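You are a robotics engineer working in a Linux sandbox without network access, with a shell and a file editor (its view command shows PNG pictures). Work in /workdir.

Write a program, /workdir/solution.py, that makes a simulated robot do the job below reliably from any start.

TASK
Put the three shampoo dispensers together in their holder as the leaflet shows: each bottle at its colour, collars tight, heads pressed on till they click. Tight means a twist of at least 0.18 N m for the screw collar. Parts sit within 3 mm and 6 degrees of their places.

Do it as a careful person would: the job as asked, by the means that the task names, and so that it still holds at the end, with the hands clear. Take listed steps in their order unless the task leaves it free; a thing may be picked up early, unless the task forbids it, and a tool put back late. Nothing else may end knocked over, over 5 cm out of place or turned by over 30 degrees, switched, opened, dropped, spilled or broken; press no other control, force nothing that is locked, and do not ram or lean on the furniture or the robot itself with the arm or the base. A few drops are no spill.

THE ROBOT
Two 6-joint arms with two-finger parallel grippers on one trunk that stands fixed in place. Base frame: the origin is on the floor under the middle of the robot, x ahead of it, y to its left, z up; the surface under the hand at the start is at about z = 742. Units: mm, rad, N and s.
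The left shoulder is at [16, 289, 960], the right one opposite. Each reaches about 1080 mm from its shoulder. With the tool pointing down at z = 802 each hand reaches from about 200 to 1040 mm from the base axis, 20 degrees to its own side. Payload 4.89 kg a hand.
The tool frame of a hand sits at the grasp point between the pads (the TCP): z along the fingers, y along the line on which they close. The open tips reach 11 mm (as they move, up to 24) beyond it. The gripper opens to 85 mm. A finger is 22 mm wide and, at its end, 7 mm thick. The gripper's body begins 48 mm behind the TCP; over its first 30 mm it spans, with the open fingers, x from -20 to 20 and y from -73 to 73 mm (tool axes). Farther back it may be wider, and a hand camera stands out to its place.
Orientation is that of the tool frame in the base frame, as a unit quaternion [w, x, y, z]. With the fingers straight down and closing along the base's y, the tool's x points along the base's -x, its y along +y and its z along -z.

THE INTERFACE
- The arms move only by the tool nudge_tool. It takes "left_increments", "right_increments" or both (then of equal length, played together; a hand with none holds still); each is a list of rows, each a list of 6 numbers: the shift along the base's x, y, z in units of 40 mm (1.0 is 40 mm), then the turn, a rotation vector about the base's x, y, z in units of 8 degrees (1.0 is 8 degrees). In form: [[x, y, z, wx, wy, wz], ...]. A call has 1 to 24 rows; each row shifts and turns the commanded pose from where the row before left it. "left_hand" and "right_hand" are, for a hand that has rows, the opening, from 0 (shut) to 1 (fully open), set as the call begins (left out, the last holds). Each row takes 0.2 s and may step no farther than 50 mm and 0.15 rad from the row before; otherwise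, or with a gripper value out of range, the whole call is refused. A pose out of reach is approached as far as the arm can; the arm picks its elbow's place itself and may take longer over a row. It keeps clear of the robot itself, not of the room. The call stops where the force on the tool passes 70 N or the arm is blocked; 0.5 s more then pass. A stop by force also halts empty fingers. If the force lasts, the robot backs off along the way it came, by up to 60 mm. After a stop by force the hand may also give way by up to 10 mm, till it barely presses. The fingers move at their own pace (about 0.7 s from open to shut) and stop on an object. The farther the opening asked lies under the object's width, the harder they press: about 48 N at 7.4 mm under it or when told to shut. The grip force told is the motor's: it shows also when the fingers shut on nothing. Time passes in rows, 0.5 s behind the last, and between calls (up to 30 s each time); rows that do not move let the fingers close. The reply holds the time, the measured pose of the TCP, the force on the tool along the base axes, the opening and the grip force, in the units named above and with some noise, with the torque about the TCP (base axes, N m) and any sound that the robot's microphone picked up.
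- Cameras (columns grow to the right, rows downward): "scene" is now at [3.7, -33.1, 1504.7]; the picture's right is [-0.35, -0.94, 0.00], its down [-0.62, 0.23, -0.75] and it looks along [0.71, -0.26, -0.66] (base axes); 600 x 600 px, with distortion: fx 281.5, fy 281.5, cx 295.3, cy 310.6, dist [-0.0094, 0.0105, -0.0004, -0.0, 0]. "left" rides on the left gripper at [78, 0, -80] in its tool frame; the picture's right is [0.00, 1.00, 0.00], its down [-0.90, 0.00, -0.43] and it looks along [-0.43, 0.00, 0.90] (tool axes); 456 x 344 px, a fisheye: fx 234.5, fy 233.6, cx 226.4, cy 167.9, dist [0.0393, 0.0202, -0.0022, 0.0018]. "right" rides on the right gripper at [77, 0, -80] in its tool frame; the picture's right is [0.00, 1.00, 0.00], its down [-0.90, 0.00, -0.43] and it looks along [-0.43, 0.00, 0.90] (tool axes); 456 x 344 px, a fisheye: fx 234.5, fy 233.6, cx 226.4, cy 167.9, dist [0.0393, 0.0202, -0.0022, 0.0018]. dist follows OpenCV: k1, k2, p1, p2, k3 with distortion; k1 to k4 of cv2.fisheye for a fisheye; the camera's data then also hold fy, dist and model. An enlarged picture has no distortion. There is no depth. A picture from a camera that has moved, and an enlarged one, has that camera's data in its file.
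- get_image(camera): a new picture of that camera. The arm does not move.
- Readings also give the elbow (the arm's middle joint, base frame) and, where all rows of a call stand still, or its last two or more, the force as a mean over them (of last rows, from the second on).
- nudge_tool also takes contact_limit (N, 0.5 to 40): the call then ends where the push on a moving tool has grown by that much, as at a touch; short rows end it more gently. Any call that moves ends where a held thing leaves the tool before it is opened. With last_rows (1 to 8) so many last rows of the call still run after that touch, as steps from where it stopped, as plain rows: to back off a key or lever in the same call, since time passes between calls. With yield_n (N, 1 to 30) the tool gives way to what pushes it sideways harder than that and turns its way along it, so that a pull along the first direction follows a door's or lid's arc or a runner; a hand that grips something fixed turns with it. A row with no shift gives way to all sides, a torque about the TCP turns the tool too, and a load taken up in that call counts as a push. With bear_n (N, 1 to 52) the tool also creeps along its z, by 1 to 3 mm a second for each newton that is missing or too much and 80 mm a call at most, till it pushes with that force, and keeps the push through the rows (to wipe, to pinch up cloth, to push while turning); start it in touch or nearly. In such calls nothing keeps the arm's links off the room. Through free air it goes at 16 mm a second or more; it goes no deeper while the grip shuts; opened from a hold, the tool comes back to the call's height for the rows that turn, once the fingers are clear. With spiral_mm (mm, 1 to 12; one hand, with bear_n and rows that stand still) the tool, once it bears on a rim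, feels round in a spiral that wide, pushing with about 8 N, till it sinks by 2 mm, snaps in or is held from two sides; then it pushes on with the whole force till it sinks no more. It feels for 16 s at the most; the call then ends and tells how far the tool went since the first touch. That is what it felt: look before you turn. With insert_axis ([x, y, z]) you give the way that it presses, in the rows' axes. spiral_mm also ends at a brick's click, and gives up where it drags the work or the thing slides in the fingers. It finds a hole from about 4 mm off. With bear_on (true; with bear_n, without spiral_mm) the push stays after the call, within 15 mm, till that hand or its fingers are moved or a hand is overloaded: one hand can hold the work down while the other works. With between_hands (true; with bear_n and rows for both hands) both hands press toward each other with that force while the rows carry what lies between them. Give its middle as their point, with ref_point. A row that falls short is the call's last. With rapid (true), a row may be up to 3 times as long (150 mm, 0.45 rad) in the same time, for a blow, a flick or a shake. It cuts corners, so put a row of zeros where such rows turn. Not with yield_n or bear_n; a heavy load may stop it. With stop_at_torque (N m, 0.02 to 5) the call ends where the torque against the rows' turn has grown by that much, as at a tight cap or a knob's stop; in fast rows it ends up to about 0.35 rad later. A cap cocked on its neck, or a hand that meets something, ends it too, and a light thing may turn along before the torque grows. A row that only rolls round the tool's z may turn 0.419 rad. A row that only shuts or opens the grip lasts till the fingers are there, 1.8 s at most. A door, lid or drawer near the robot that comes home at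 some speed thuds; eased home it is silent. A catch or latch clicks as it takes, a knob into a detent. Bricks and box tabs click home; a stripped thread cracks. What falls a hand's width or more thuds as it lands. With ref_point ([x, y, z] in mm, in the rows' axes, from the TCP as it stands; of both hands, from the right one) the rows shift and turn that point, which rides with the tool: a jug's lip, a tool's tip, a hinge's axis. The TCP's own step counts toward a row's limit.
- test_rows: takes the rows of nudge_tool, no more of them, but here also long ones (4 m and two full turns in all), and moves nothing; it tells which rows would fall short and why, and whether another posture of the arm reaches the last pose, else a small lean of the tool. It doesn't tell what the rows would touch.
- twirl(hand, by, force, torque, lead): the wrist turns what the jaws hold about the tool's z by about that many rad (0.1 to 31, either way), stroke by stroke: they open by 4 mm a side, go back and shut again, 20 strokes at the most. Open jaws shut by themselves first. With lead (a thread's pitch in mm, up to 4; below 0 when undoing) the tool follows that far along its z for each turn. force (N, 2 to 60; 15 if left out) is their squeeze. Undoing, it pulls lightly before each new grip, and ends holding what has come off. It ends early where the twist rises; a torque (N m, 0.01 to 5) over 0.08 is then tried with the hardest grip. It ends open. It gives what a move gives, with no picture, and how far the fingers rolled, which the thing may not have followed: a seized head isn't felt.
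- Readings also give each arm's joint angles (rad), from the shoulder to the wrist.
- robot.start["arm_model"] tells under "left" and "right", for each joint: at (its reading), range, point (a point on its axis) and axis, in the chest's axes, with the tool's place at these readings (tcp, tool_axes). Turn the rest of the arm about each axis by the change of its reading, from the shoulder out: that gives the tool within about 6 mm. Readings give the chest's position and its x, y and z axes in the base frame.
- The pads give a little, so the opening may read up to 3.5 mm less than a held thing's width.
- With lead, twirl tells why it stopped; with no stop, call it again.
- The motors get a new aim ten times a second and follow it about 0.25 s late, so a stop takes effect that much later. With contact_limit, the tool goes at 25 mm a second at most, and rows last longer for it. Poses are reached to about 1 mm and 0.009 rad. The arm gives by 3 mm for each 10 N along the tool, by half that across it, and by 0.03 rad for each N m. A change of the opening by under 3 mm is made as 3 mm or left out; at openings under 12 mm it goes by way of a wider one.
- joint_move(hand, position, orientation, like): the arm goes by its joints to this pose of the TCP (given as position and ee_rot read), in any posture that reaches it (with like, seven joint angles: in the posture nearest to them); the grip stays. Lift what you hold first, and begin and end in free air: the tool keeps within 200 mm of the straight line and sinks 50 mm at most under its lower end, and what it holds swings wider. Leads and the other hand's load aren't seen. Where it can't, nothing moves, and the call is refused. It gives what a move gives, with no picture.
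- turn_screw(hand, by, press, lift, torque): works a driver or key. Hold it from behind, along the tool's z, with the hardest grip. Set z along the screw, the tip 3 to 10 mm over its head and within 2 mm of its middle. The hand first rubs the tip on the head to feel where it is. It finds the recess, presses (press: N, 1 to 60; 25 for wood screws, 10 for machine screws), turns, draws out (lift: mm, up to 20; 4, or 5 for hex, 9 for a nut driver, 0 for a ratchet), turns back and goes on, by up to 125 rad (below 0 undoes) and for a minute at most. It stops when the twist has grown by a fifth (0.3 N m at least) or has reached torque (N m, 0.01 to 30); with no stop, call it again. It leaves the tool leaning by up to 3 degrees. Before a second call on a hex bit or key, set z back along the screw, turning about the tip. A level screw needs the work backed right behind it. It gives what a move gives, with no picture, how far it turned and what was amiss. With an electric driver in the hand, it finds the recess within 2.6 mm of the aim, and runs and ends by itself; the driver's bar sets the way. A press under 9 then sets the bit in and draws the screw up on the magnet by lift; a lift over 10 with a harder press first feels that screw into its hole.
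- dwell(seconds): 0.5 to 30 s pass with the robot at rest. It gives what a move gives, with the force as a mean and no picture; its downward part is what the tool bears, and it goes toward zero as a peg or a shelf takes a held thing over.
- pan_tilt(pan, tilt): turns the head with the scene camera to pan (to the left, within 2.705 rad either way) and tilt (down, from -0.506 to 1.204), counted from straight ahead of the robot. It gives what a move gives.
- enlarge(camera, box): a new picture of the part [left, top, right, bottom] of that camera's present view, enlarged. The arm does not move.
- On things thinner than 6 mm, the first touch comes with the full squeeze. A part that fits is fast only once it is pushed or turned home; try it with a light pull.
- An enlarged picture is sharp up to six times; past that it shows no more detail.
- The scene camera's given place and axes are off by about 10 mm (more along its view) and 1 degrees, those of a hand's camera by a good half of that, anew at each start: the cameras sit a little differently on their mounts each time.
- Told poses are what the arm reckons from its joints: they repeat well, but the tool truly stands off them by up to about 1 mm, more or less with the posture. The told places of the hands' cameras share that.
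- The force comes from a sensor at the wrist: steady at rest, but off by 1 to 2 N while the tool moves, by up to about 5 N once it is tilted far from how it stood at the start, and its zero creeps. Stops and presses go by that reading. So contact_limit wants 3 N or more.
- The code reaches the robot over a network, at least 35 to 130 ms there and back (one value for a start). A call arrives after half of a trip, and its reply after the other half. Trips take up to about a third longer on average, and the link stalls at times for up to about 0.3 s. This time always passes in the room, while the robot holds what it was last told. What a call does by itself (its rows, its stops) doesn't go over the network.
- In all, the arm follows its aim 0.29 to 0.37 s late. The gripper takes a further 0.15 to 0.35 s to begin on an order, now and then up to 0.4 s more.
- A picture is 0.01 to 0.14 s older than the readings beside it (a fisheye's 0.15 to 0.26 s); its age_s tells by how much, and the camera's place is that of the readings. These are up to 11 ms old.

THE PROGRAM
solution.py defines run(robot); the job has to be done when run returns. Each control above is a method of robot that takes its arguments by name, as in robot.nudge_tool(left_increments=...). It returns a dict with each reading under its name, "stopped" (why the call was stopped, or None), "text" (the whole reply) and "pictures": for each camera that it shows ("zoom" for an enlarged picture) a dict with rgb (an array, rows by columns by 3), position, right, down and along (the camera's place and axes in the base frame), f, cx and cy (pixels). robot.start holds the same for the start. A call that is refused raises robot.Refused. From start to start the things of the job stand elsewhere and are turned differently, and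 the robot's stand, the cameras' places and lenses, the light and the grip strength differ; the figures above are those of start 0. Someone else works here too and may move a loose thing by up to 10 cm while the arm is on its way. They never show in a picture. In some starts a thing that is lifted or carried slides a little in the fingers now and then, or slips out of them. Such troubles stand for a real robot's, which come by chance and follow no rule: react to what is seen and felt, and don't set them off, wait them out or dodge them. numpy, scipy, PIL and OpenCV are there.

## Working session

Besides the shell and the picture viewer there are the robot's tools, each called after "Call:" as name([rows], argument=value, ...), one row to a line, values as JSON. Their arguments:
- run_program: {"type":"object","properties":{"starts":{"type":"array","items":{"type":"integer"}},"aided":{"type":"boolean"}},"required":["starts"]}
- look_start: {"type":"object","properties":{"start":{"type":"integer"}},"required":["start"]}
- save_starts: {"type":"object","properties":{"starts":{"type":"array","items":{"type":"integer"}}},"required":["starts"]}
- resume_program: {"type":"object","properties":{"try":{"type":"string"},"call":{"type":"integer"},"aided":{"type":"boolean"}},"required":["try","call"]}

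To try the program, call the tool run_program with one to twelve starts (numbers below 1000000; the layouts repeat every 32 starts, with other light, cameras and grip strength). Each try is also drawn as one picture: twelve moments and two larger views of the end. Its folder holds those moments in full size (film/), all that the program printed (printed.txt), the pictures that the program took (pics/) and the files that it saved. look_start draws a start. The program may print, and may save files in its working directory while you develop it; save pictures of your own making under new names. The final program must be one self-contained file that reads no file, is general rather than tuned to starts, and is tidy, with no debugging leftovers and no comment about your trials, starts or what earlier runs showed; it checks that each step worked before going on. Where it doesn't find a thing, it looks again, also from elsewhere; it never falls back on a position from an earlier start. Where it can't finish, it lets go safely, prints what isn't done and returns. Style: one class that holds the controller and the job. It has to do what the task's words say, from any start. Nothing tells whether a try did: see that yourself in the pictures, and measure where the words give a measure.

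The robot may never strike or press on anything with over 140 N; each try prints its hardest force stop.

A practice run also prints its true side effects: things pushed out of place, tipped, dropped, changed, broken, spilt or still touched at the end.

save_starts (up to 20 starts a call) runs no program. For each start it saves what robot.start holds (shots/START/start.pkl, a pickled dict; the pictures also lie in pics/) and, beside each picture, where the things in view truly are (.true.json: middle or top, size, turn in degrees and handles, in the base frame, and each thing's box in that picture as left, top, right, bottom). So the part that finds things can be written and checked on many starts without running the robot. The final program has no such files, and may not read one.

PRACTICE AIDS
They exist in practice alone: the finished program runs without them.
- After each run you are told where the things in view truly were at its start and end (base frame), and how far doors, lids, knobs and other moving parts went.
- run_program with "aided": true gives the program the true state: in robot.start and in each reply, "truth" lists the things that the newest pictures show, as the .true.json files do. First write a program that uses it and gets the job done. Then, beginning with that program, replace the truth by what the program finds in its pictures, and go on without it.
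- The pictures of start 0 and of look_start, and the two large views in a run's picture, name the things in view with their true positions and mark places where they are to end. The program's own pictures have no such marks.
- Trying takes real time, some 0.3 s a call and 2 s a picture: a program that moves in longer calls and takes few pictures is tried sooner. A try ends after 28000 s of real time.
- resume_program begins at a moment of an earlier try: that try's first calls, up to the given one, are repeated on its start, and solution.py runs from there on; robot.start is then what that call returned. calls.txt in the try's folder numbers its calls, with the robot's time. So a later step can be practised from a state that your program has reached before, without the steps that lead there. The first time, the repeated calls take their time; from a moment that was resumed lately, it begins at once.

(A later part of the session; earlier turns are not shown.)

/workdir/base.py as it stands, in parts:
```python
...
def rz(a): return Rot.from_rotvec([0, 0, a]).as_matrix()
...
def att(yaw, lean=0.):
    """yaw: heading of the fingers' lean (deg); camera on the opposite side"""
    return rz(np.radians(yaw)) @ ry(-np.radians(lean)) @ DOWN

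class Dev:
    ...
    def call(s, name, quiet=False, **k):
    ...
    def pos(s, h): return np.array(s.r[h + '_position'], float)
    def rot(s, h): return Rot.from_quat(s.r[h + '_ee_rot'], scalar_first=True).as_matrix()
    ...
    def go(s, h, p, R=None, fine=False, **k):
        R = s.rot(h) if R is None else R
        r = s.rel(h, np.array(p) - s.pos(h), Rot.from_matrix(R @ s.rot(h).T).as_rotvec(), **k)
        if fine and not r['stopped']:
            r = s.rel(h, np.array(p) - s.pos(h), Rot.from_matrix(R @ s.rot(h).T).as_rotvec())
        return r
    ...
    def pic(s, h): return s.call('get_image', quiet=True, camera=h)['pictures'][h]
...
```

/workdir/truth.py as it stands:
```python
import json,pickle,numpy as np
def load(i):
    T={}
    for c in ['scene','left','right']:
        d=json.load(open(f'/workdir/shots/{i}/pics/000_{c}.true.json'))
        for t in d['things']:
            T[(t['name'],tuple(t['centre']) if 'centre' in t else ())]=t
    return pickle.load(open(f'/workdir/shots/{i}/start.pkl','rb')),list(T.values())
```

View /workdir/v/m1.png

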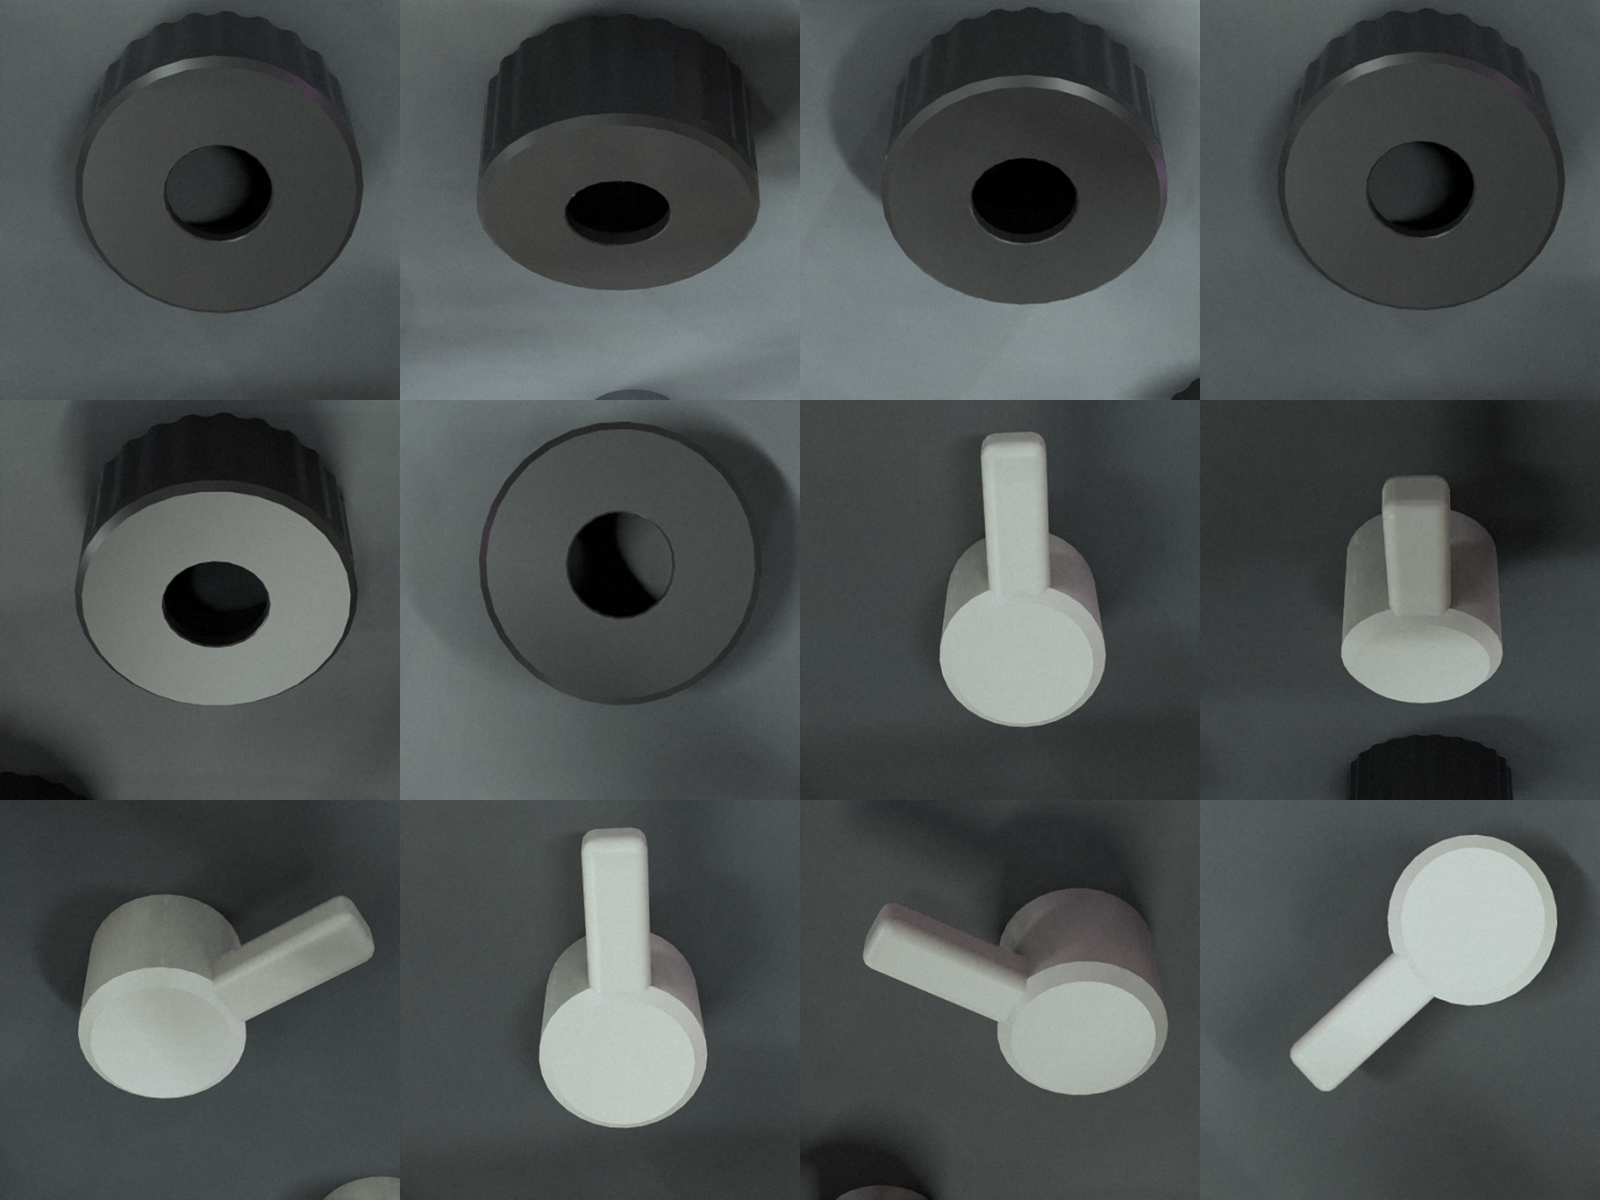

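View /workdir/v/m.png

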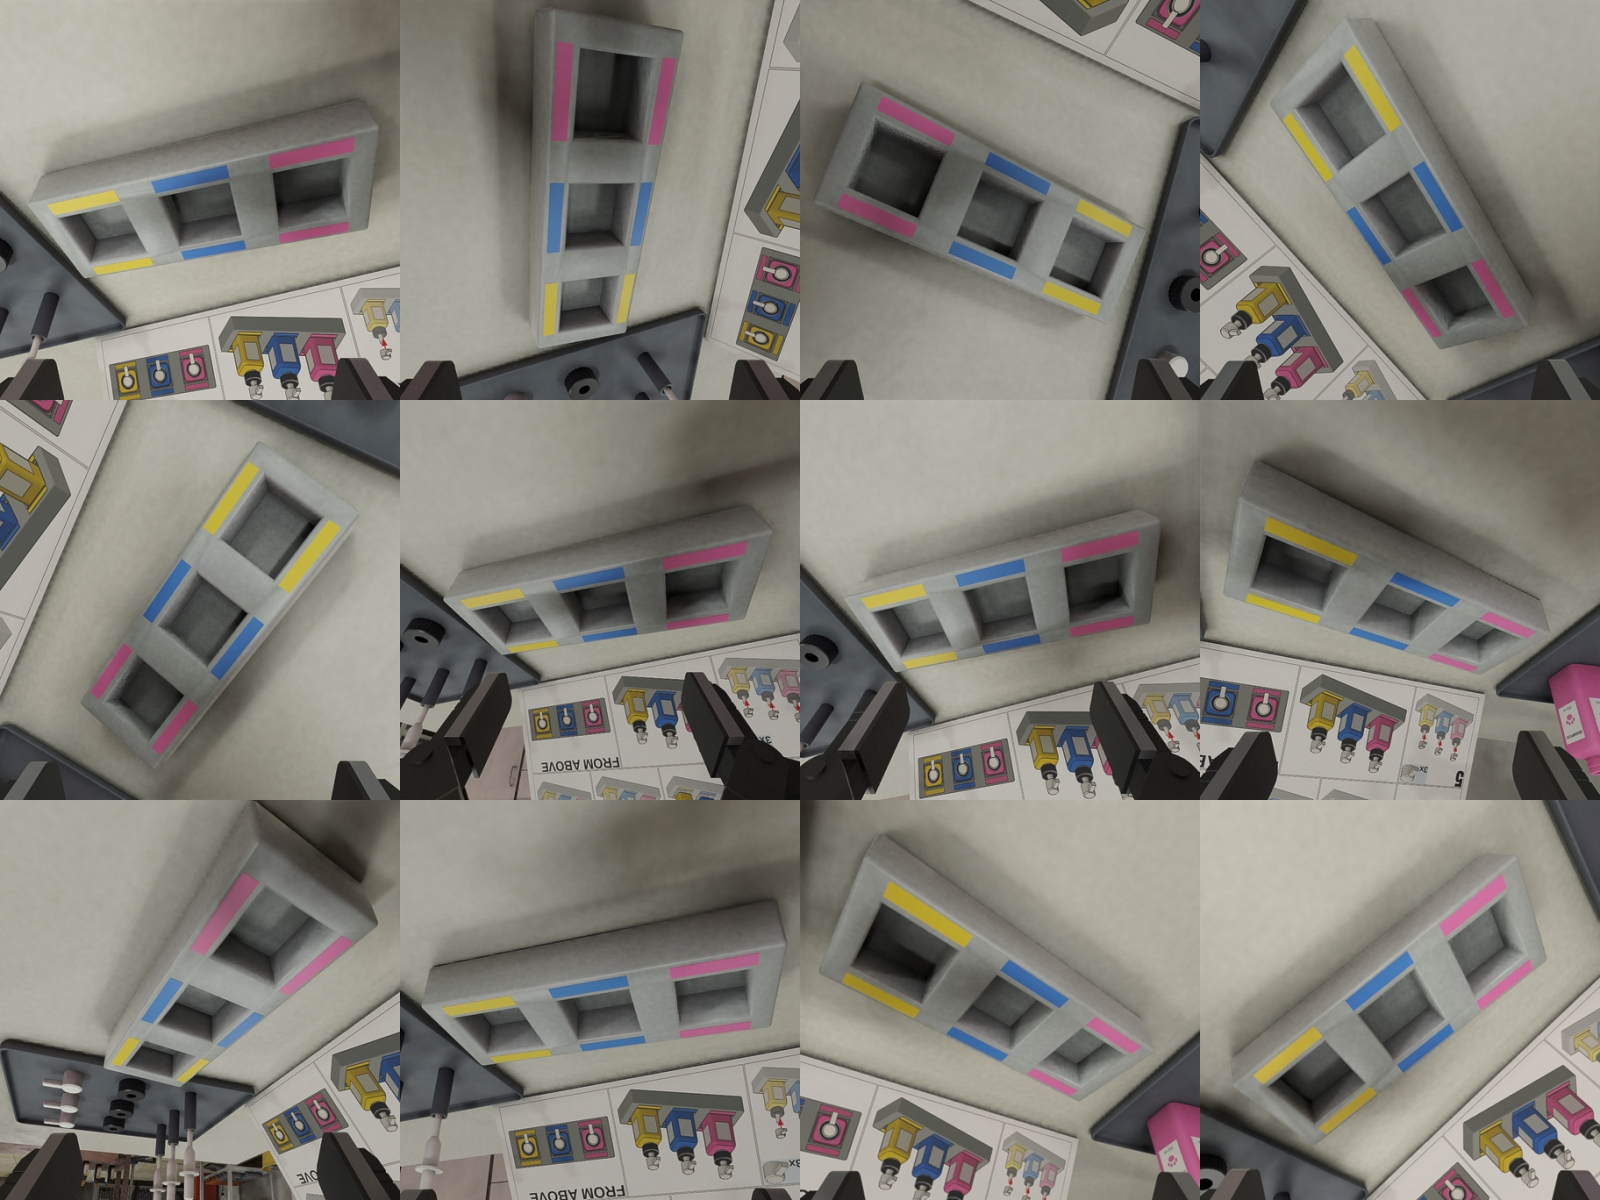

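```bash
cd /workdir && ls runs/009_start0/pics runs/010_start16/pics runs/002_start1/pics | grep -v json | head -50; cat > t.py <<'E'
from truth import *
import cv2
ims=[]
for i in range(32):
    s,T=load(i); p=s['pictures']['scene']
    L=[t for t in T if 'leaflet' in t['name']]; H=[t for t in T if 'holder' in t['name']]
    aim=p['position']+p['along']*(742-p['position'][2])/p['along'][2]
    B=[t['yaw'] for t in T if t['name'].endswith('pump bottle')]
    print(i,aim[:2].round(),H and (H[0]['centre'][:2],H[0]['yaw']),L and (L[0]['centre'],L[0]['yaw']),B,np.round(s['left_position']),np.round(s['right_position']))
E
python t.py; grep -n "mean force\|dwell" runs/006_start16/printed.txt | cut -c1-260 | head -5
```

```text
runs/002_start1/pics:
000_left.png
000_right.png
000_scene.png

runs/009_start0/pics:
000_left.png
000_right.png
000_scene.png
002_scene.png
004_scene.png

runs/010_start16/pics:
065_zoom.png
074_right.png
081_right.png
087_right.png
094_right.png
096_right.png
098_right.png
109_right.png
0 [ 824. -335.] ([790.0, -308.0], 76.0) ([509.0, -249.0, 874.0], 81.0) [85.0, 74.0, 90.0] [ 548.  116. 1033.] [ 464. -396. 1014.]
1 [1068.  336.] ([903.0, 106.0], 109.0) ([623.0, 54.0, 867.0], 103.0) [108.0, 97.0, 113.0] [ 483.  444. 1047.] [ 586. -127. 1048.]
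2 [1094. -395.] ([792.0, -215.0], 87.0) ([528.0, -176.0, 877.0], 80.0) [81.0, 70.0, 86.0] [ 619.  168. 1104.] [ 627. -453. 1069.]
3 [ 808. -156.] ([773.0, -178.0], 92.0) ([524.0, -132.0, 874.0], 81.0) [89.0, 78.0, 94.0] [ 601.  150. 1035.] [ 680. -365. 1037.]
4 [1144. -376.] ([826.0, -183.0], 84.0) ([526.0, -160.0, 869.0], 85.0) [90.0, 79.0, 95.0] [ 541.  146. 1052.] [ 616. -406. 1086.]
5 [1231.    5.] ([869.0, 19.0], -122.0) [] [-84.0, -95.0, -79.0] [696. 265. 996.] [ 654. -443. 1023.]
6 [1067.  -29.] ([795.0, -23.0], 114.0) ([548.0, -70.0, 871.0], 100.0) [105.0, 94.0, 110.0] [ 495.  263. 1089.] [ 567. -176. 1026.]
7 [1339.   85.] ([817.0, -14.0], 102.0) ([559.0, -48.0, 873.0], 99.0) [106.0, 95.0, 111.0] [ 506.  242. 1090.] [ 695. -203. 1000.]
8 [816. -69.] ([819.0, -14.0], 89.0) ([580.0, -66.0, 864.0], 103.0) [109.0, 98.0, 114.0] [ 515.  351. 1035.] [ 657. -254. 1001.]
9 [777. 105.] ([806.0, 114.0], -98.0) [] [-101.0, -112.0, -96.0] [ 561.  232. 1052.] [ 516. -218. 1039.]
10 [643.  25.] ([856.0, -38.0], 93.0) ([578.0, -52.0, 863.0], 92.0) [94.0, 83.0, 99.0] [ 561.  348. 1012.] [ 531. -179. 1091.]
11 [1377.  167.] ([864.0, 29.0], -93.0) [] [-89.0, -100.0, -84.0] [ 669.  169. 1020.] [ 657. -279. 1064.]
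12 [781.  11.] ([809.0, -65.0], 81.0) ([543.0, -57.0, 871.0], 94.0) [103.0, 92.0, 108.0] [ 542.  278. 1095.] [ 523. -203. 1025.]
13 [616.  42.] ([813.0, 14.0], 74.0) ([557.0, -29.0, 882.0], 101.0) [106.0, 95.0, 111.0] [ 486.  347. 1094.] [ 601. -164. 1056.]
14 [688. -14.] ([873.0, 51.0], -85.0) [] [-83.0, -94.0, -78.0] [ 531.  180. 1092.] [ 648. -367. 1049.]
15 [583.  -8.] ([879.0, -66.0], 88.0) ([604.0, -49.0, 875.0], 90.0) [89.0, 78.0, 94.0] [ 624.  372. 1109.] [ 618. -230. 1075.]
16 [624. -17.] ([852.0, 2.0], -102.0) [] [-74.0, -85.0, -69.0] [ 594.  197. 1036.] [ 546. -289. 1012.]
17 [847. -64.] ([842.0, -80.0], 97.0) ([566.0, -35.0, 882.0], 88.0) [94.0, 83.0, 99.0] [ 572.  248. 1073.] [ 536. -166. 1011.]
18 [1015. -144.] ([811.0, -91.0], 86.0) ([541.0, -109.0, 866.0], 92.0) [96.0, 85.0, 101.0] [ 684.  362. 1070.] [ 549. -263. 1066.]
19 [693.   2.] ([831.0, -14.0], -101.0) [] [-83.0, -94.0, -78.0] [ 548.  118. 1034.] [ 650. -342. 1099.]
20 [946. -20.] ([812.0, 4.0], -73.0) [] [-86.0, -97.0, -81.0] [ 543.  138. 1075.] [ 568. -370. 1081.]
21 [ 846. -145.] ([800.0, -116.0], 103.0) ([557.0, -109.0, 867.0], 87.0) [91.0, 80.0, 96.0] [ 564.  254. 1080.] [ 504. -243. 1074.]
22 [851.  42.] ([805.0, 20.0], -105.0) [] [-81.0, -92.0, -76.0] [ 544.  136. 1068.] [ 497. -336. 1086.]
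23 [769.  -3.] ([821.0, -10.0], 81.0) ([577.0, -34.0, 869.0], 95.0) [96.0, 85.0, 101.0] [ 364.  653. 1054.] [ 674. -261. 1027.]
24 [848. -42.] ([839.0, -79.0], 89.0) ([581.0, -73.0, 871.0], 91.0) [97.0, 86.0, 102.0] [ 636.  258. 1030.] [ 654. -283. 1007.]
25 [993.  49.] ([850.0, -34.0], 109.0) ([624.0, -61.0, 876.0], 96.0) [110.0, 99.0, 115.0] [ 565.  265. 1062.] [ 533. -174. 1095.]
26 [1100.   12.] ([952.0, 15.0], -116.0) [] [-97.0, -108.0, -92.0] [ 545.  131. 1025.] [ 579. -383. 1098.]
27 [ 961. -401.] ([737.0, -273.0], 65.0) ([504.0, -239.0, 874.0], 80.0) [93.0, 82.0, 98.0] [ 556.   66. 1089.] [ 499. -361. 1091.]
28 [ 572. -177.] ([831.0, -179.0], 79.0) ([536.0, -142.0, 878.0], 82.0) [89.0, 78.0, 94.0] [ 547.  120. 1091.] [ 621. -329. 1106.]
29 [1226.  -53.] ([865.0, -65.0], 96.0) ([566.0, -105.0, 868.0], 95.0) [98.0, 87.0, 103.0] [ 596.  271. 1053.] [ 659. -228. 1081.]
30 [982. -44.] ([842.0, -9.0], -92.0) [] [-90.0, -101.0, -85.0] [ 641.  170. 1016.] [ 560. -402. 1068.]
31 [880.  21.] ([887.0, 38.0], -99.0) [] [-95.0, -106.0, -90.0] [650. 240. 996.] [ 636. -371. 1005.]
4:#4 nudge_tool left {'left_hand': 0.47058823529411764} [1.4s] pics=[] stopped=None :: time_s: 6.5 | position: [822.1, 384.0, 837.7] | ee_rot: [-0.001, -0.047, 0.999, -0.001] | contact_force: [0.3, 0.1, 0.0] | mean force: [0.26, -0.02, 0.02] | ft_torque: [0.01
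14:#12 nudge_tool left {'left_hand': 0.7294117647058823} [1.1s] pics=[] stopped=None :: time_s: 17.1 | position: [851.8, 2.0, 843.7] | ee_rot: [0.001, 0.106, 0.994, -0.001] | contact_force: [-0.2, 0.2, 0.1] | mean force: [-0.08, -0.16, 0.28] | ft_torque: [-0.0
20:#18 nudge_tool right {'right_hand': 0.0} [1.1s] pics=[] stopped=None :: time_s: 27.3 | position: [887.6, -214.4, 884.5] | ee_rot: [0.129, -0.131, 0.983, 0.017] | contact_force: [1.0, -0.6, 1.0] | mean force: [0.9, -0.56, 0.99] | ft_torque: [0.07, 0.21, 0.04
36:#29 nudge_tool right {'right_hand': 0.4117647058823529} [1.1s] pics=[] stopped=None :: time_s: 40.8 | position: [850.1, 1.5, 902.7] | ee_rot: [0.13, -0.127, 0.983, 0.014] | contact_force: [0.2, 0.0, 0.4] | mean force: [0.47, 0.0, 0.23] | ft_torque: [0.0, 0.
45:#35 nudge_tool right {'right_hand': 0.0} [2.5s] pics=[] stopped=None :: time_s: 48.8 | position: [804.5, -218.0, 769.2] | ee_rot: [0.003, -0.131, 0.991, -0.002] | contact_force: [0.3, 0.0, 0.7] | mean force: [0.29, 0.02, 0.45] | ft_torque: [0.01, 0.04, 0.0]
```

```bash
cd /workdir && cat > exp.py <<'E'
def run(robot):
    d = Dev(robot); T = {}; out = []
    import io, contextlib
    def note():
        for t in d.truth: T[t['name'], tuple(t.get('centre', ()))] = t
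    def shot(h, box, tag):
        r = d.call('enlarge', quiet=True, camera=h, box=box); note()
        g = h if h != 'scene' else 'left'
        out.append(dict(tag=tag, hand=h, pic=dict(r['pictures']['zoom']), pos=d.pos(g), R=d.rot(g), w=85))
    note()
    pan = d.r['head pan, tilt'][0]
    with contextlib.redirect_stdout(io.StringIO()):
        for h in ('left', 'right'): d.go(h, [*d.pos(h)[:2], 1150], att(0))
        for h, s in (('left', 1), ('right', -1)): d.go(h, rz(pan / 2) @ [480, 290 * s, 1180], att(np.degrees(pan) - 25 * s, 10), still=2)
        d.call('pan_tilt', pan=pan, tilt=0.72)
        p = d.pic('scene'); k = p['f'] * .55
        shot('scene', [int(p['cx'] - k), int(p['cy'] - k), int(p['cx'] + k), int(p['cy'] + k)], 'scene')
        for h in ('left', 'right'): shot(h, [56, 0, 399, 343], 'wide')
        for h, s in (('left', 1), ('right', -1)):
            d.go(h, rz(pan) @ [720, 290 * s, 1070], att(np.degrees(pan) - 10 * s, 0), still=2)
            shot(h, [106, 50, 346, 290], 'tray')
    pickle.dump((out, list(T.values())), open('data.pkl', 'wb'))
E
cat base.py exp.py > solution.py
```

```text
(no output)
```

Call:
run_program(starts=[0,1,4,5,9,13,26,27], aided=true)

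```text
start 0: the program ran to its end; ended at 14 s after 13 calls; force stops 0; side effects: none; picture: runs/012_start0/film.png
truly, at the start (base frame, mm): bottle holder middle [790.0, -308.0, 762.0], turned 76.0 degrees; pink pump bottle middle [674.0, -545.0, 808.0], turned 85.0 degrees; dip pump middle [724.0, -67.0, 818.0], turned 81.0 degrees; blue pump bottle middle [702.0, -660.0, 808.0], turned 74.0 degrees; dip pump middle [736.0, 7.0, 818.0], turned 81.0 degrees; yellow pump bottle middle [827.0, -573.0, 808.0], turned 90.0 degrees; dip pump middle [748.0, 81.0, 818.0], turned 81.0 degrees; screw collar middle [808.0, -81.0, 755.0], turned -99.0 degrees; pump head middle [892.0, -95.0, 757.0], turned 81.0 degrees; screw collar middle [820.0, -7.0, 755.0], turned -99.0 degrees; pump head middle [905.0, -21.0, 757.0], turned 81.0 degrees; screw collar middle [832.0, 67.0, 755.0], turned -99.0 degrees; pump head middle [917.0, 53.0, 757.0], turned 81.0 degrees; dispenser leaflet middle [509.0, -249.0, 874.0], turned 81.0 degrees; pump tray middle [815.0, -6.0, 771.0], turned 81.0 degrees; bottle tray middle [750.0, -612.0, 749.0], turned 81.0 degrees
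truly, at the end (base frame, mm): bottle holder middle [790.0, -308.0, 762.0], turned 76.0 degrees; pink pump bottle middle [674.0, -545.0, 808.0], turned 85.0 degrees; dip pump middle [724.0, -67.0, 818.0], turned 81.0 degrees; blue pump bottle middle [702.0, -660.0, 808.0], turned 74.0 degrees; dip pump middle [736.0, 7.0, 818.0], turned 81.0 degrees; yellow pump bottle middle [827.0, -573.0, 808.0], turned 90.0 degrees; dip pump middle [748.0, 81.0, 818.0], turned 81.0 degrees; screw collar middle [808.0, -81.0, 755.0], turned -99.0 degrees; pump head middle [892.0, -95.0, 757.0], turned 81.0 degrees; screw collar middle [820.0, -7.0, 755.0], turned -99.0 degrees; pump head middle [905.0, -21.0, 757.0], turned 81.0 degrees; screw collar middle [832.0, 67.0, 755.0], turned -99.0 degrees; pump head middle [917.0, 53.0, 757.0], turned 81.0 degrees; pump tray middle [815.0, -6.0, 771.0], turned 81.0 degrees; dispenser leaflet middle [509.0, -249.0, 874.0], turned 81.0 degrees; bottle tray middle [750.0, -612.0, 749.0], turned 81.0 degrees
truly, parts that move: pink ribbon drawer slides from 0 (shut) to 117 (open) mm: 0 at the start, 0 to 0 on the way, 0 at the end

start 1: the program ran to its end; ended at 14 s after 13 calls; force stops 0; side effects: none; picture: runs/012_start1/film.png
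truly, at the start (base frame, mm): bottle holder middle [903.0, 106.0, 754.0], turned 109.0 degrees; pink pump bottle middle [889.0, -146.0, 800.0], turned 108.0 degrees; dip pump middle [752.0, 299.0, 810.0], turned 103.0 degrees; blue pump bottle middle [959.0, -242.0, 800.0], turned 97.0 degrees; dip pump middle [734.0, 372.0, 810.0], turned 103.0 degrees; yellow pump bottle middle [1041.0, -114.0, 800.0], turned 113.0 degrees; dip pump middle [717.0, 445.0, 810.0], turned 103.0 degrees; screw collar middle [834.0, 319.0, 747.0], turned -77.0 degrees; pump head middle [918.0, 339.0, 749.0], turned 103.0 degrees; screw collar middle [817.0, 392.0, 747.0], turned -77.0 degrees; pump head middle [901.0, 412.0, 749.0], turned 103.0 degrees; screw collar middle [800.0, 465.0, 747.0], turned -77.0 degrees; pump head middle [883.0, 485.0, 749.0], turned 103.0 degrees; dispenser leaflet middle [623.0, 54.0, 867.0], turned 103.0 degrees; pink ribbon drawer middle [499.0, -523.0, 1032.0], slid to 0.0 (shut 0.0, open 117.0)
truly, at the end (base frame, mm): bottle holder middle [903.0, 106.0, 754.0], turned 109.0 degrees; pink pump bottle middle [889.0, -146.0, 800.0], turned 108.0 degrees; dip pump middle [752.0, 299.0, 810.0], turned 103.0 degrees; blue pump bottle middle [959.0, -242.0, 800.0], turned 97.0 degrees; dip pump middle [734.0, 372.0, 810.0], turned 103.0 degrees; yellow pump bottle middle [1041.0, -114.0, 800.0], turned 113.0 degrees; dip pump middle [717.0, 445.0, 810.0], turned 103.0 degrees; screw collar middle [834.0, 319.0, 747.0], turned -77.0 degrees; pump head middle [918.0, 339.0, 749.0], turned 103.0 degrees; screw collar middle [817.0, 392.0, 747.0], turned -77.0 degrees; pump head middle [901.0, 412.0, 749.0], turned 103.0 degrees; screw collar middle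 [800.0, 465.0, 747.0], turned -77.0 degrees; pump head middle [883.0, 485.0, 749.0], turned 103.0 degrees; dispenser leaflet middle [623.0, 54.0, 867.0], turned 103.0 degrees; pump tray middle [812.0, 391.0, 764.0], turned 103.0 degrees; bottle tray middle [985.0, -179.0, 741.0], turned 104.0 degrees
truly, parts that move: pink ribbon drawer slides from 0 (shut) to 117 (open) mm: 0 at the start, 0 to 0 on the way, 0 at the end; red ribbon drawer slides from 0 (shut) to 117 (open) mm: 0 at the start, 0 to 0 on the way, 0 at the end

start 4: the program ran to its end; ended at 14 s after 13 calls; force stops 0; side effects: none; picture: runs/012_start4/film.png
truly, at the start (base frame, mm): bottle holder middle [826.0, -183.0, 756.0], turned 84.0 degrees; pink pump bottle middle [733.0, -431.0, 802.0], turned 90.0 degrees; dip pump middle [750.0, 32.0, 812.0], turned 83.0 degrees; blue pump bottle middle [769.0, -545.0, 802.0], turned 79.0 degrees; dip pump middle [759.0, 107.0, 812.0], turned 83.0 degrees; yellow pump bottle middle [887.0, -448.0, 802.0], turned 95.0 degrees; dip pump middle [769.0, 181.0, 812.0], turned 83.0 degrees; screw collar middle [834.0, 22.0, 749.0], turned -97.0 degrees; pump head middle [919.0, 11.0, 751.0], turned 83.0 degrees; screw collar middle [844.0, 96.0, 749.0], turned -97.0 degrees; pump head middle [929.0, 85.0, 751.0], turned 83.0 degrees; screw collar middle [853.0, 170.0, 749.0], turned -97.0 degrees; pump head middle [938.0, 160.0, 751.0], turned 83.0 degrees; dispenser leaflet middle [526.0, -160.0, 869.0], turned 85.0 degrees; bottle tray middle [813.0, -493.0, 743.0], turned 86.0 degrees; pump tray middle [839.0, 97.0, 766.0], turned 83.0 degrees
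truly, at the end (base frame, mm): bottle holder middle [826.0, -183.0, 756.0], turned 84.0 degrees; pink pump bottle middle [733.0, -431.0, 802.0], turned 90.0 degrees; dip pump middle [750.0, 32.0, 812.0], turned 83.0 degrees; blue pump bottle middle [769.0, -545.0, 802.0], turned 79.0 degrees; dip pump middle [759.0, 107.0, 812.0], turned 83.0 degrees; yellow pump bottle middle [887.0, -448.0, 802.0], turned 95.0 degrees; dip pump middle [769.0, 181.0, 812.0], turned 83.0 degrees; screw collar middle [834.0, 22.0, 749.0], turned -97.0 degrees; pump head middle [919.0, 11.0, 751.0], turned 83.0 degrees; screw collar middle [844.0, 96.0, 749.0], turned -97.0 degrees; pump head middle [929.0, 85.0, 751.0], turned 83.0 degrees; screw collar middle [853.0, 170.0, 749.0], turned -97.0 degrees; pump head middle [938.0, 160.0, 751.0], turned 83.0 degrees; pump tray middle [839.0, 97.0, 766.0], turned 83.0 degrees; bottle tray middle [813.0, -493.0, 743.0], turned 86.0 degrees; pink ribbon drawer middle [231.0, -653.0, 1034.0], slid to 0.0 (shut 0.0, open 117.0)
truly, parts that move: pink ribbon drawer slides from 0 (shut) to 117 (open) mm: 0 at the start, 0 to 0 on the way, 0 at the end

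start 5: the program ran to its end; ended at 15 s after 13 calls; force stops 0; side effects: none; picture: runs/012_start5/film.png
truly, at the start (base frame, mm): bottle holder middle [869.0, 19.0, 756.0], turned -122.0 degrees; pink pump bottle middle [919.0, 289.0, 802.0], turned -84.0 degrees; dip pump middle [934.0, -202.0, 812.0], turned -93.0 degrees; blue pump bottle middle [870.0, 397.0, 802.0], turned -95.0 degrees; dip pump middle [931.0, -276.0, 812.0], turned -93.0 degrees; yellow pump bottle middle [763.0, 289.0, 802.0], turned -79.0 degrees; dip pump middle [927.0, -351.0, 812.0], turned -93.0 degrees; screw collar middle [849.0, -198.0, 749.0], turned 87.0 degrees; pump head middle [764.0, -193.0, 751.0], turned -93.0 degrees; screw collar middle [846.0, -272.0, 749.0], turned 87.0 degrees; pump head middle [760.0, -268.0, 751.0], turned -93.0 degrees; screw collar middle [842.0, -347.0, 749.0], turned 87.0 degrees; pump head middle [757.0, -343.0, 751.0], turned -93.0 degrees; bottle tray middle [832.0, 341.0, 743.0], turned -88.0 degrees; pump tray middle [851.0, -273.0, 765.0], turned -93.0 degrees
truly, at the end (base frame, mm): bottle holder middle [869.0, 19.0, 756.0], turned -122.0 degrees; pink pump bottle middle [919.0, 289.0, 802.0], turned -84.0 degrees; dip pump middle [934.0, -202.0, 812.0], turned -93.0 degrees; blue pump bottle middle [870.0, 397.0, 802.0], turned -95.0 degrees; dip pump middle [931.0, -276.0, 812.0], turned -93.0 degrees; yellow pump bottle middle [763.0, 289.0, 802.0], turned -79.0 degrees; dip pump middle [927.0, -351.0, 812.0], turned -93.0 degrees; screw collar middle [849.0, -198.0, 749.0], turned 87.0 degrees; pump head middle [764.0, -193.0, 751.0], turned -93.0 degrees; screw collar middle [846.0, -272.0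, 749.0], turned 87.0 degrees; pump head middle [760.0, -268.0, 751.0], turned -93.0 degrees; screw collar middle [842.0, -347.0, 749.0], turned 87.0 degrees; pump head middle [757.0, -343.0, 751.0], turned -93.0 degrees; bottle tray middle [832.0, 341.0, 743.0], turned -88.0 degrees; pump tray middle [851.0, -273.0, 765.0], turned -93.0 degrees

start 9: the program ran to its end; ended at 13 s after 13 calls; force stops 0; side effects: none; picture: runs/012_start9/film.png
truly, at the start (base frame, mm): bottle holder middle [806.0, 114.0, 753.0], turned -98.0 degrees; pink pump bottle middle [953.0, 328.0, 799.0], turned -101.0 degrees; dip pump middle [848.0, -111.0, 809.0], turned -103.0 degrees; blue pump bottle middle [938.0, 446.0, 799.0], turned -112.0 degrees; dip pump middle [832.0, -184.0, 809.0], turned -103.0 degrees; yellow pump bottle middle [805.0, 373.0, 799.0], turned -96.0 degrees; dip pump middle [815.0, -257.0, 809.0], turned -103.0 degrees; screw collar middle [765.0, -92.0, 746.0], turned 77.0 degrees; pump head middle [681.0, -73.0, 748.0], turned -103.0 degrees; screw collar middle [749.0, -165.0, 746.0], turned 77.0 degrees; pump head middle [665.0, -147.0, 748.0], turned -103.0 degrees; screw collar middle [732.0, -238.0, 746.0], turned 77.0 degrees; pump head middle [649.0, -220.0, 748.0], turned -103.0 degrees; pump tray middle [754.0, -166.0, 762.0], turned -103.0 degrees
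truly, at the end (base frame, mm): bottle holder middle [806.0, 114.0, 753.0], turned -98.0 degrees; pink pump bottle middle [953.0, 328.0, 799.0], turned -101.0 degrees; dip pump middle [848.0, -111.0, 809.0], turned -103.0 degrees; blue pump bottle middle [938.0, 446.0, 799.0], turned -112.0 degrees; dip pump middle [832.0, -184.0, 809.0], turned -103.0 degrees; yellow pump bottle middle [805.0, 373.0, 799.0], turned -96.0 degrees; dip pump middle [815.0, -257.0, 809.0], turned -103.0 degrees; screw collar middle [765.0, -92.0, 746.0], turned 77.0 degrees; pump head middle [681.0, -73.0, 748.0], turned -103.0 degrees; screw collar middle [749.0, -165.0, 746.0], turned 77.0 degrees; pump head middle [665.0, -147.0, 748.0], turned -103.0 degrees; screw collar middle [732.0, -238.0, 746.0], turned 77.0 degrees; pump head middle [649.0, -220.0, 748.0], turned -103.0 degrees; pump tray middle [754.0, -166.0, 762.0], turned -103.0 degrees; bottle tray middle [885.0, 403.0, 740.0], turned -105.0 degrees

start 13: the program ran to its end; ended at 13 s after 13 calls; force stops 0; side effects: none; picture: runs/012_start13/film.png
truly, at the start (base frame, mm): bottle holder middle [813.0, 14.0, 769.0], turned 74.0 degrees; pink pump bottle middle [806.0, -248.0, 815.0], turned 106.0 degrees; dip pump middle [695.0, 216.0, 825.0], turned 101.0 degrees; blue pump bottle middle [873.0, -346.0, 815.0], turned 95.0 degrees; dip pump middle [681.0, 290.0, 825.0], turned 101.0 degrees; yellow pump bottle middle [958.0, -221.0, 815.0], turned 111.0 degrees; dip pump middle [667.0, 363.0, 825.0], turned 101.0 degrees; screw collar middle [779.0, 232.0, 762.0], turned -79.0 degrees; pump head middle [863.0, 248.0, 764.0], turned 101.0 degrees; screw collar middle [764.0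, 306.0, 762.0], turned -79.0 degrees; pump head middle [849.0, 322.0, 764.0], turned 101.0 degrees; screw collar middle [750.0, 379.0, 762.0], turned -79.0 degrees; pump head middle [834.0, 396.0, 764.0], turned 101.0 degrees; dispenser leaflet middle [557.0, -29.0, 882.0], turned 101.0 degrees; pump tray middle [759.0, 305.0, 779.0], turned 101.0 degrees; bottle tray middle [901.0, -284.0, 756.0], turned 102.0 degrees
truly, at the end (base frame, mm): bottle holder middle [813.0, 14.0, 769.0], turned 74.0 degrees; pink pump bottle middle [806.0, -248.0, 815.0], turned 106.0 degrees; dip pump middle [695.0, 216.0, 825.0], turned 101.0 degrees; blue pump bottle middle [873.0, -346.0, 815.0], turned 95.0 degrees; dip pump middle [681.0, 290.0, 825.0], turned 101.0 degrees; yellow pump bottle middle [958.0, -221.0, 815.0], turned 111.0 degrees; dip pump middle [667.0, 363.0, 825.0], turned 101.0 degrees; screw collar middle [779.0, 232.0, 762.0], turned -79.0 degrees; pump head middle [863.0, 248.0, 764.0], turned 101.0 degrees; screw collar middle [764.0, 306.0, 762.0], turned -79.0 degrees; pump head middle [849.0, 322.0, 764.0], turned 101.0 degrees; screw collar middle [750.0, 379.0, 762.0], turned -79.0 degrees; pump head middle [834.0, 396.0, 764.0], turned 101.0 degrees; pump tray middle [759.0, 305.0, 779.0], turned 101.0 degrees; bottle tray middle [901.0, -284.0, 756.0], turned 102.0 degrees; dispenser leaflet middle [557.0, -29.0, 882.0], turned 101.0 degrees
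truly, parts that move: pink ribbon drawer slides from 0 (shut) to 117 (open) mm: 0 at the start, 0 to 0 on the way, 0 at the end

start 26: the program ran to its end; ended at 13 s after 13 calls; force stops 0; side effects: none; picture: runs/012_start26/film.png
truly, at the start (base frame, mm): bottle holder middle [952.0, 15.0, 760.0], turned -116.0 degrees; pink pump bottle middle [1049.0, 266.0, 806.0], turned -97.0 degrees; dip pump middle [958.0, -207.0, 816.0], turned -103.0 degrees; blue pump bottle middle [1026.0, 383.0, 806.0], turned -108.0 degrees; dip pump middle [941.0, -280.0, 816.0], turned -103.0 degrees; yellow pump bottle middle [898.0, 300.0, 806.0], turned -92.0 degrees; dip pump middle [924.0, -353.0, 816.0], turned -103.0 degrees; screw collar middle [875.0, -187.0, 753.0], turned 77.0 degrees; pump head middle [792.0, -168.0, 755.0], turned -103.0 degrees; screw collar middle [858.0, -260.0, 753.0], turned 77.0 degrees; pump head middle [775.0, -241.0, 755.0], turned -103.0 degrees; screw collar middle [841.0, -333.0, 753.0], turned 77.0 degrees; pump head middle [758.0, -314.0, 755.0], turned -103.0 degrees
truly, at the end (base frame, mm): bottle holder middle [952.0, 15.0, 760.0], turned -116.0 degrees; pink pump bottle middle [1049.0, 266.0, 806.0], turned -97.0 degrees; dip pump middle [958.0, -207.0, 816.0], turned -103.0 degrees; blue pump bottle middle [1026.0, 383.0, 806.0], turned -108.0 degrees; dip pump middle [941.0, -280.0, 816.0], turned -103.0 degrees; yellow pump bottle middle [898.0, 300.0, 806.0], turned -92.0 degrees; dip pump middle [924.0, -353.0, 816.0], turned -103.0 degrees; screw collar middle [875.0, -187.0, 753.0], turned 77.0 degrees; pump head middle [792.0, -168.0, 755.0], turned -103.0 degrees; screw collar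 middle [858.0, -260.0, 753.0], turned 77.0 degrees; pump head middle [775.0, -241.0, 755.0], turned -103.0 degrees; screw collar middle [841.0, -333.0, 753.0], turned 77.0 degrees; pump head middle [758.0, -314.0, 755.0], turned -103.0 degrees; pump tray middle [863.0, -261.0, 770.0], turned -103.0 degrees; bottle tray middle [976.0, 336.0, 747.0], turned -101.0 degrees

start 27: the program ran to its end; ended at 14 s after 13 calls; force stops 0; side effects: none; picture: runs/012_start27/film.png
truly, at the start (base frame, mm): bottle holder middle [737.0, -273.0, 761.0], turned 65.0 degrees; pink pump bottle middle [643.0, -551.0, 807.0], turned 93.0 degrees; dip pump middle [721.0, -60.0, 817.0], turned 80.0 degrees; blue pump bottle middle [686.0, -662.0, 807.0], turned 82.0 degrees; dip pump middle [735.0, 14.0, 817.0], turned 80.0 degrees; yellow pump bottle middle [798.0, -558.0, 807.0], turned 98.0 degrees; dip pump middle [748.0, 88.0, 817.0], turned 80.0 degrees; screw collar middle [805.0, -75.0, 754.0], turned -100.0 degrees; pump head middle [889.0, -90.0, 756.0], turned 80.0 degrees; screw collar middle [818.0, -1.0, 754.0], turned -100.0 degrees; pump head middle [903.0, -16.0, 756.0], turned 80.0 degrees; screw collar middle [832.0, 73.0, 754.0], turned -100.0 degrees; pump head middle [916.0, 57.0, 756.0], turned 80.0 degrees; dispenser leaflet middle [504.0, -239.0, 874.0], turned 80.0 degrees; pump tray middle [813.0, 0.0, 770.0], turned 80.0 degrees
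truly, at the end (base frame, mm): bottle holder middle [737.0, -273.0, 761.0], turned 65.0 degrees; pink pump bottle middle [643.0, -551.0, 807.0], turned 93.0 degrees; dip pump middle [721.0, -60.0, 817.0], turned 80.0 degrees; blue pump bottle middle [686.0, -662.0, 807.0], turned 82.0 degrees; dip pump middle [735.0, 14.0, 817.0], turned 80.0 degrees; yellow pump bottle middle [798.0, -558.0, 807.0], turned 98.0 degrees; dip pump middle [748.0, 88.0, 817.0], turned 80.0 degrees; screw collar middle [805.0, -75.0, 754.0], turned -100.0 degrees; pump head middle [889.0, -90.0, 756.0], turned 80.0 degrees; screw collar middle [818.0, -1.0, 754.0], turned -100.0 degrees; pump head middle [903.0, -16.0, 756.0], turned 80.0 degrees; screw collar middle [832.0, 73.0, 754.0], turned -100.0 degrees; pump head middle [916.0, 57.0, 756.0], turned 80.0 degrees; pump tray middle [813.0, 0.0, 770.0], turned 80.0 degrees; bottle tray middle [727.0, -607.0, 748.0], turned 89.0 degrees; dispenser leaflet middle [504.0, -239.0, 874.0], turned 80.0 degrees
```

```bash
cd /workdir && cat > t.py <<'E'
import pickle,cv2,numpy as np
ims=[];im2=[]
for s in (0,1,4,5,9,13,26,27):
    out,T=pickle.load(open(f'runs/012_start{s}/data.pkl','rb'))
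    ims.append(cv2.resize(out[0]['pic']['rgb'][:,:,::-1],(450,450),interpolation=cv2.INTER_AREA))
    if s in(1,26,27): im2+=[cv2.resize(o['pic']['rgb'][:,:,::-1],(400,400),interpolation=cv2.INTER_AREA) for o in out[1:]]
for n,ims in(('m',ims),('m1',im2)): cv2.imwrite(f'v/{n}.png',np.vstack([np.hstack(ims[i:i+4]) for i in range(0,len(ims),4)]))
E
python t.py
```

```text
(no output)
```

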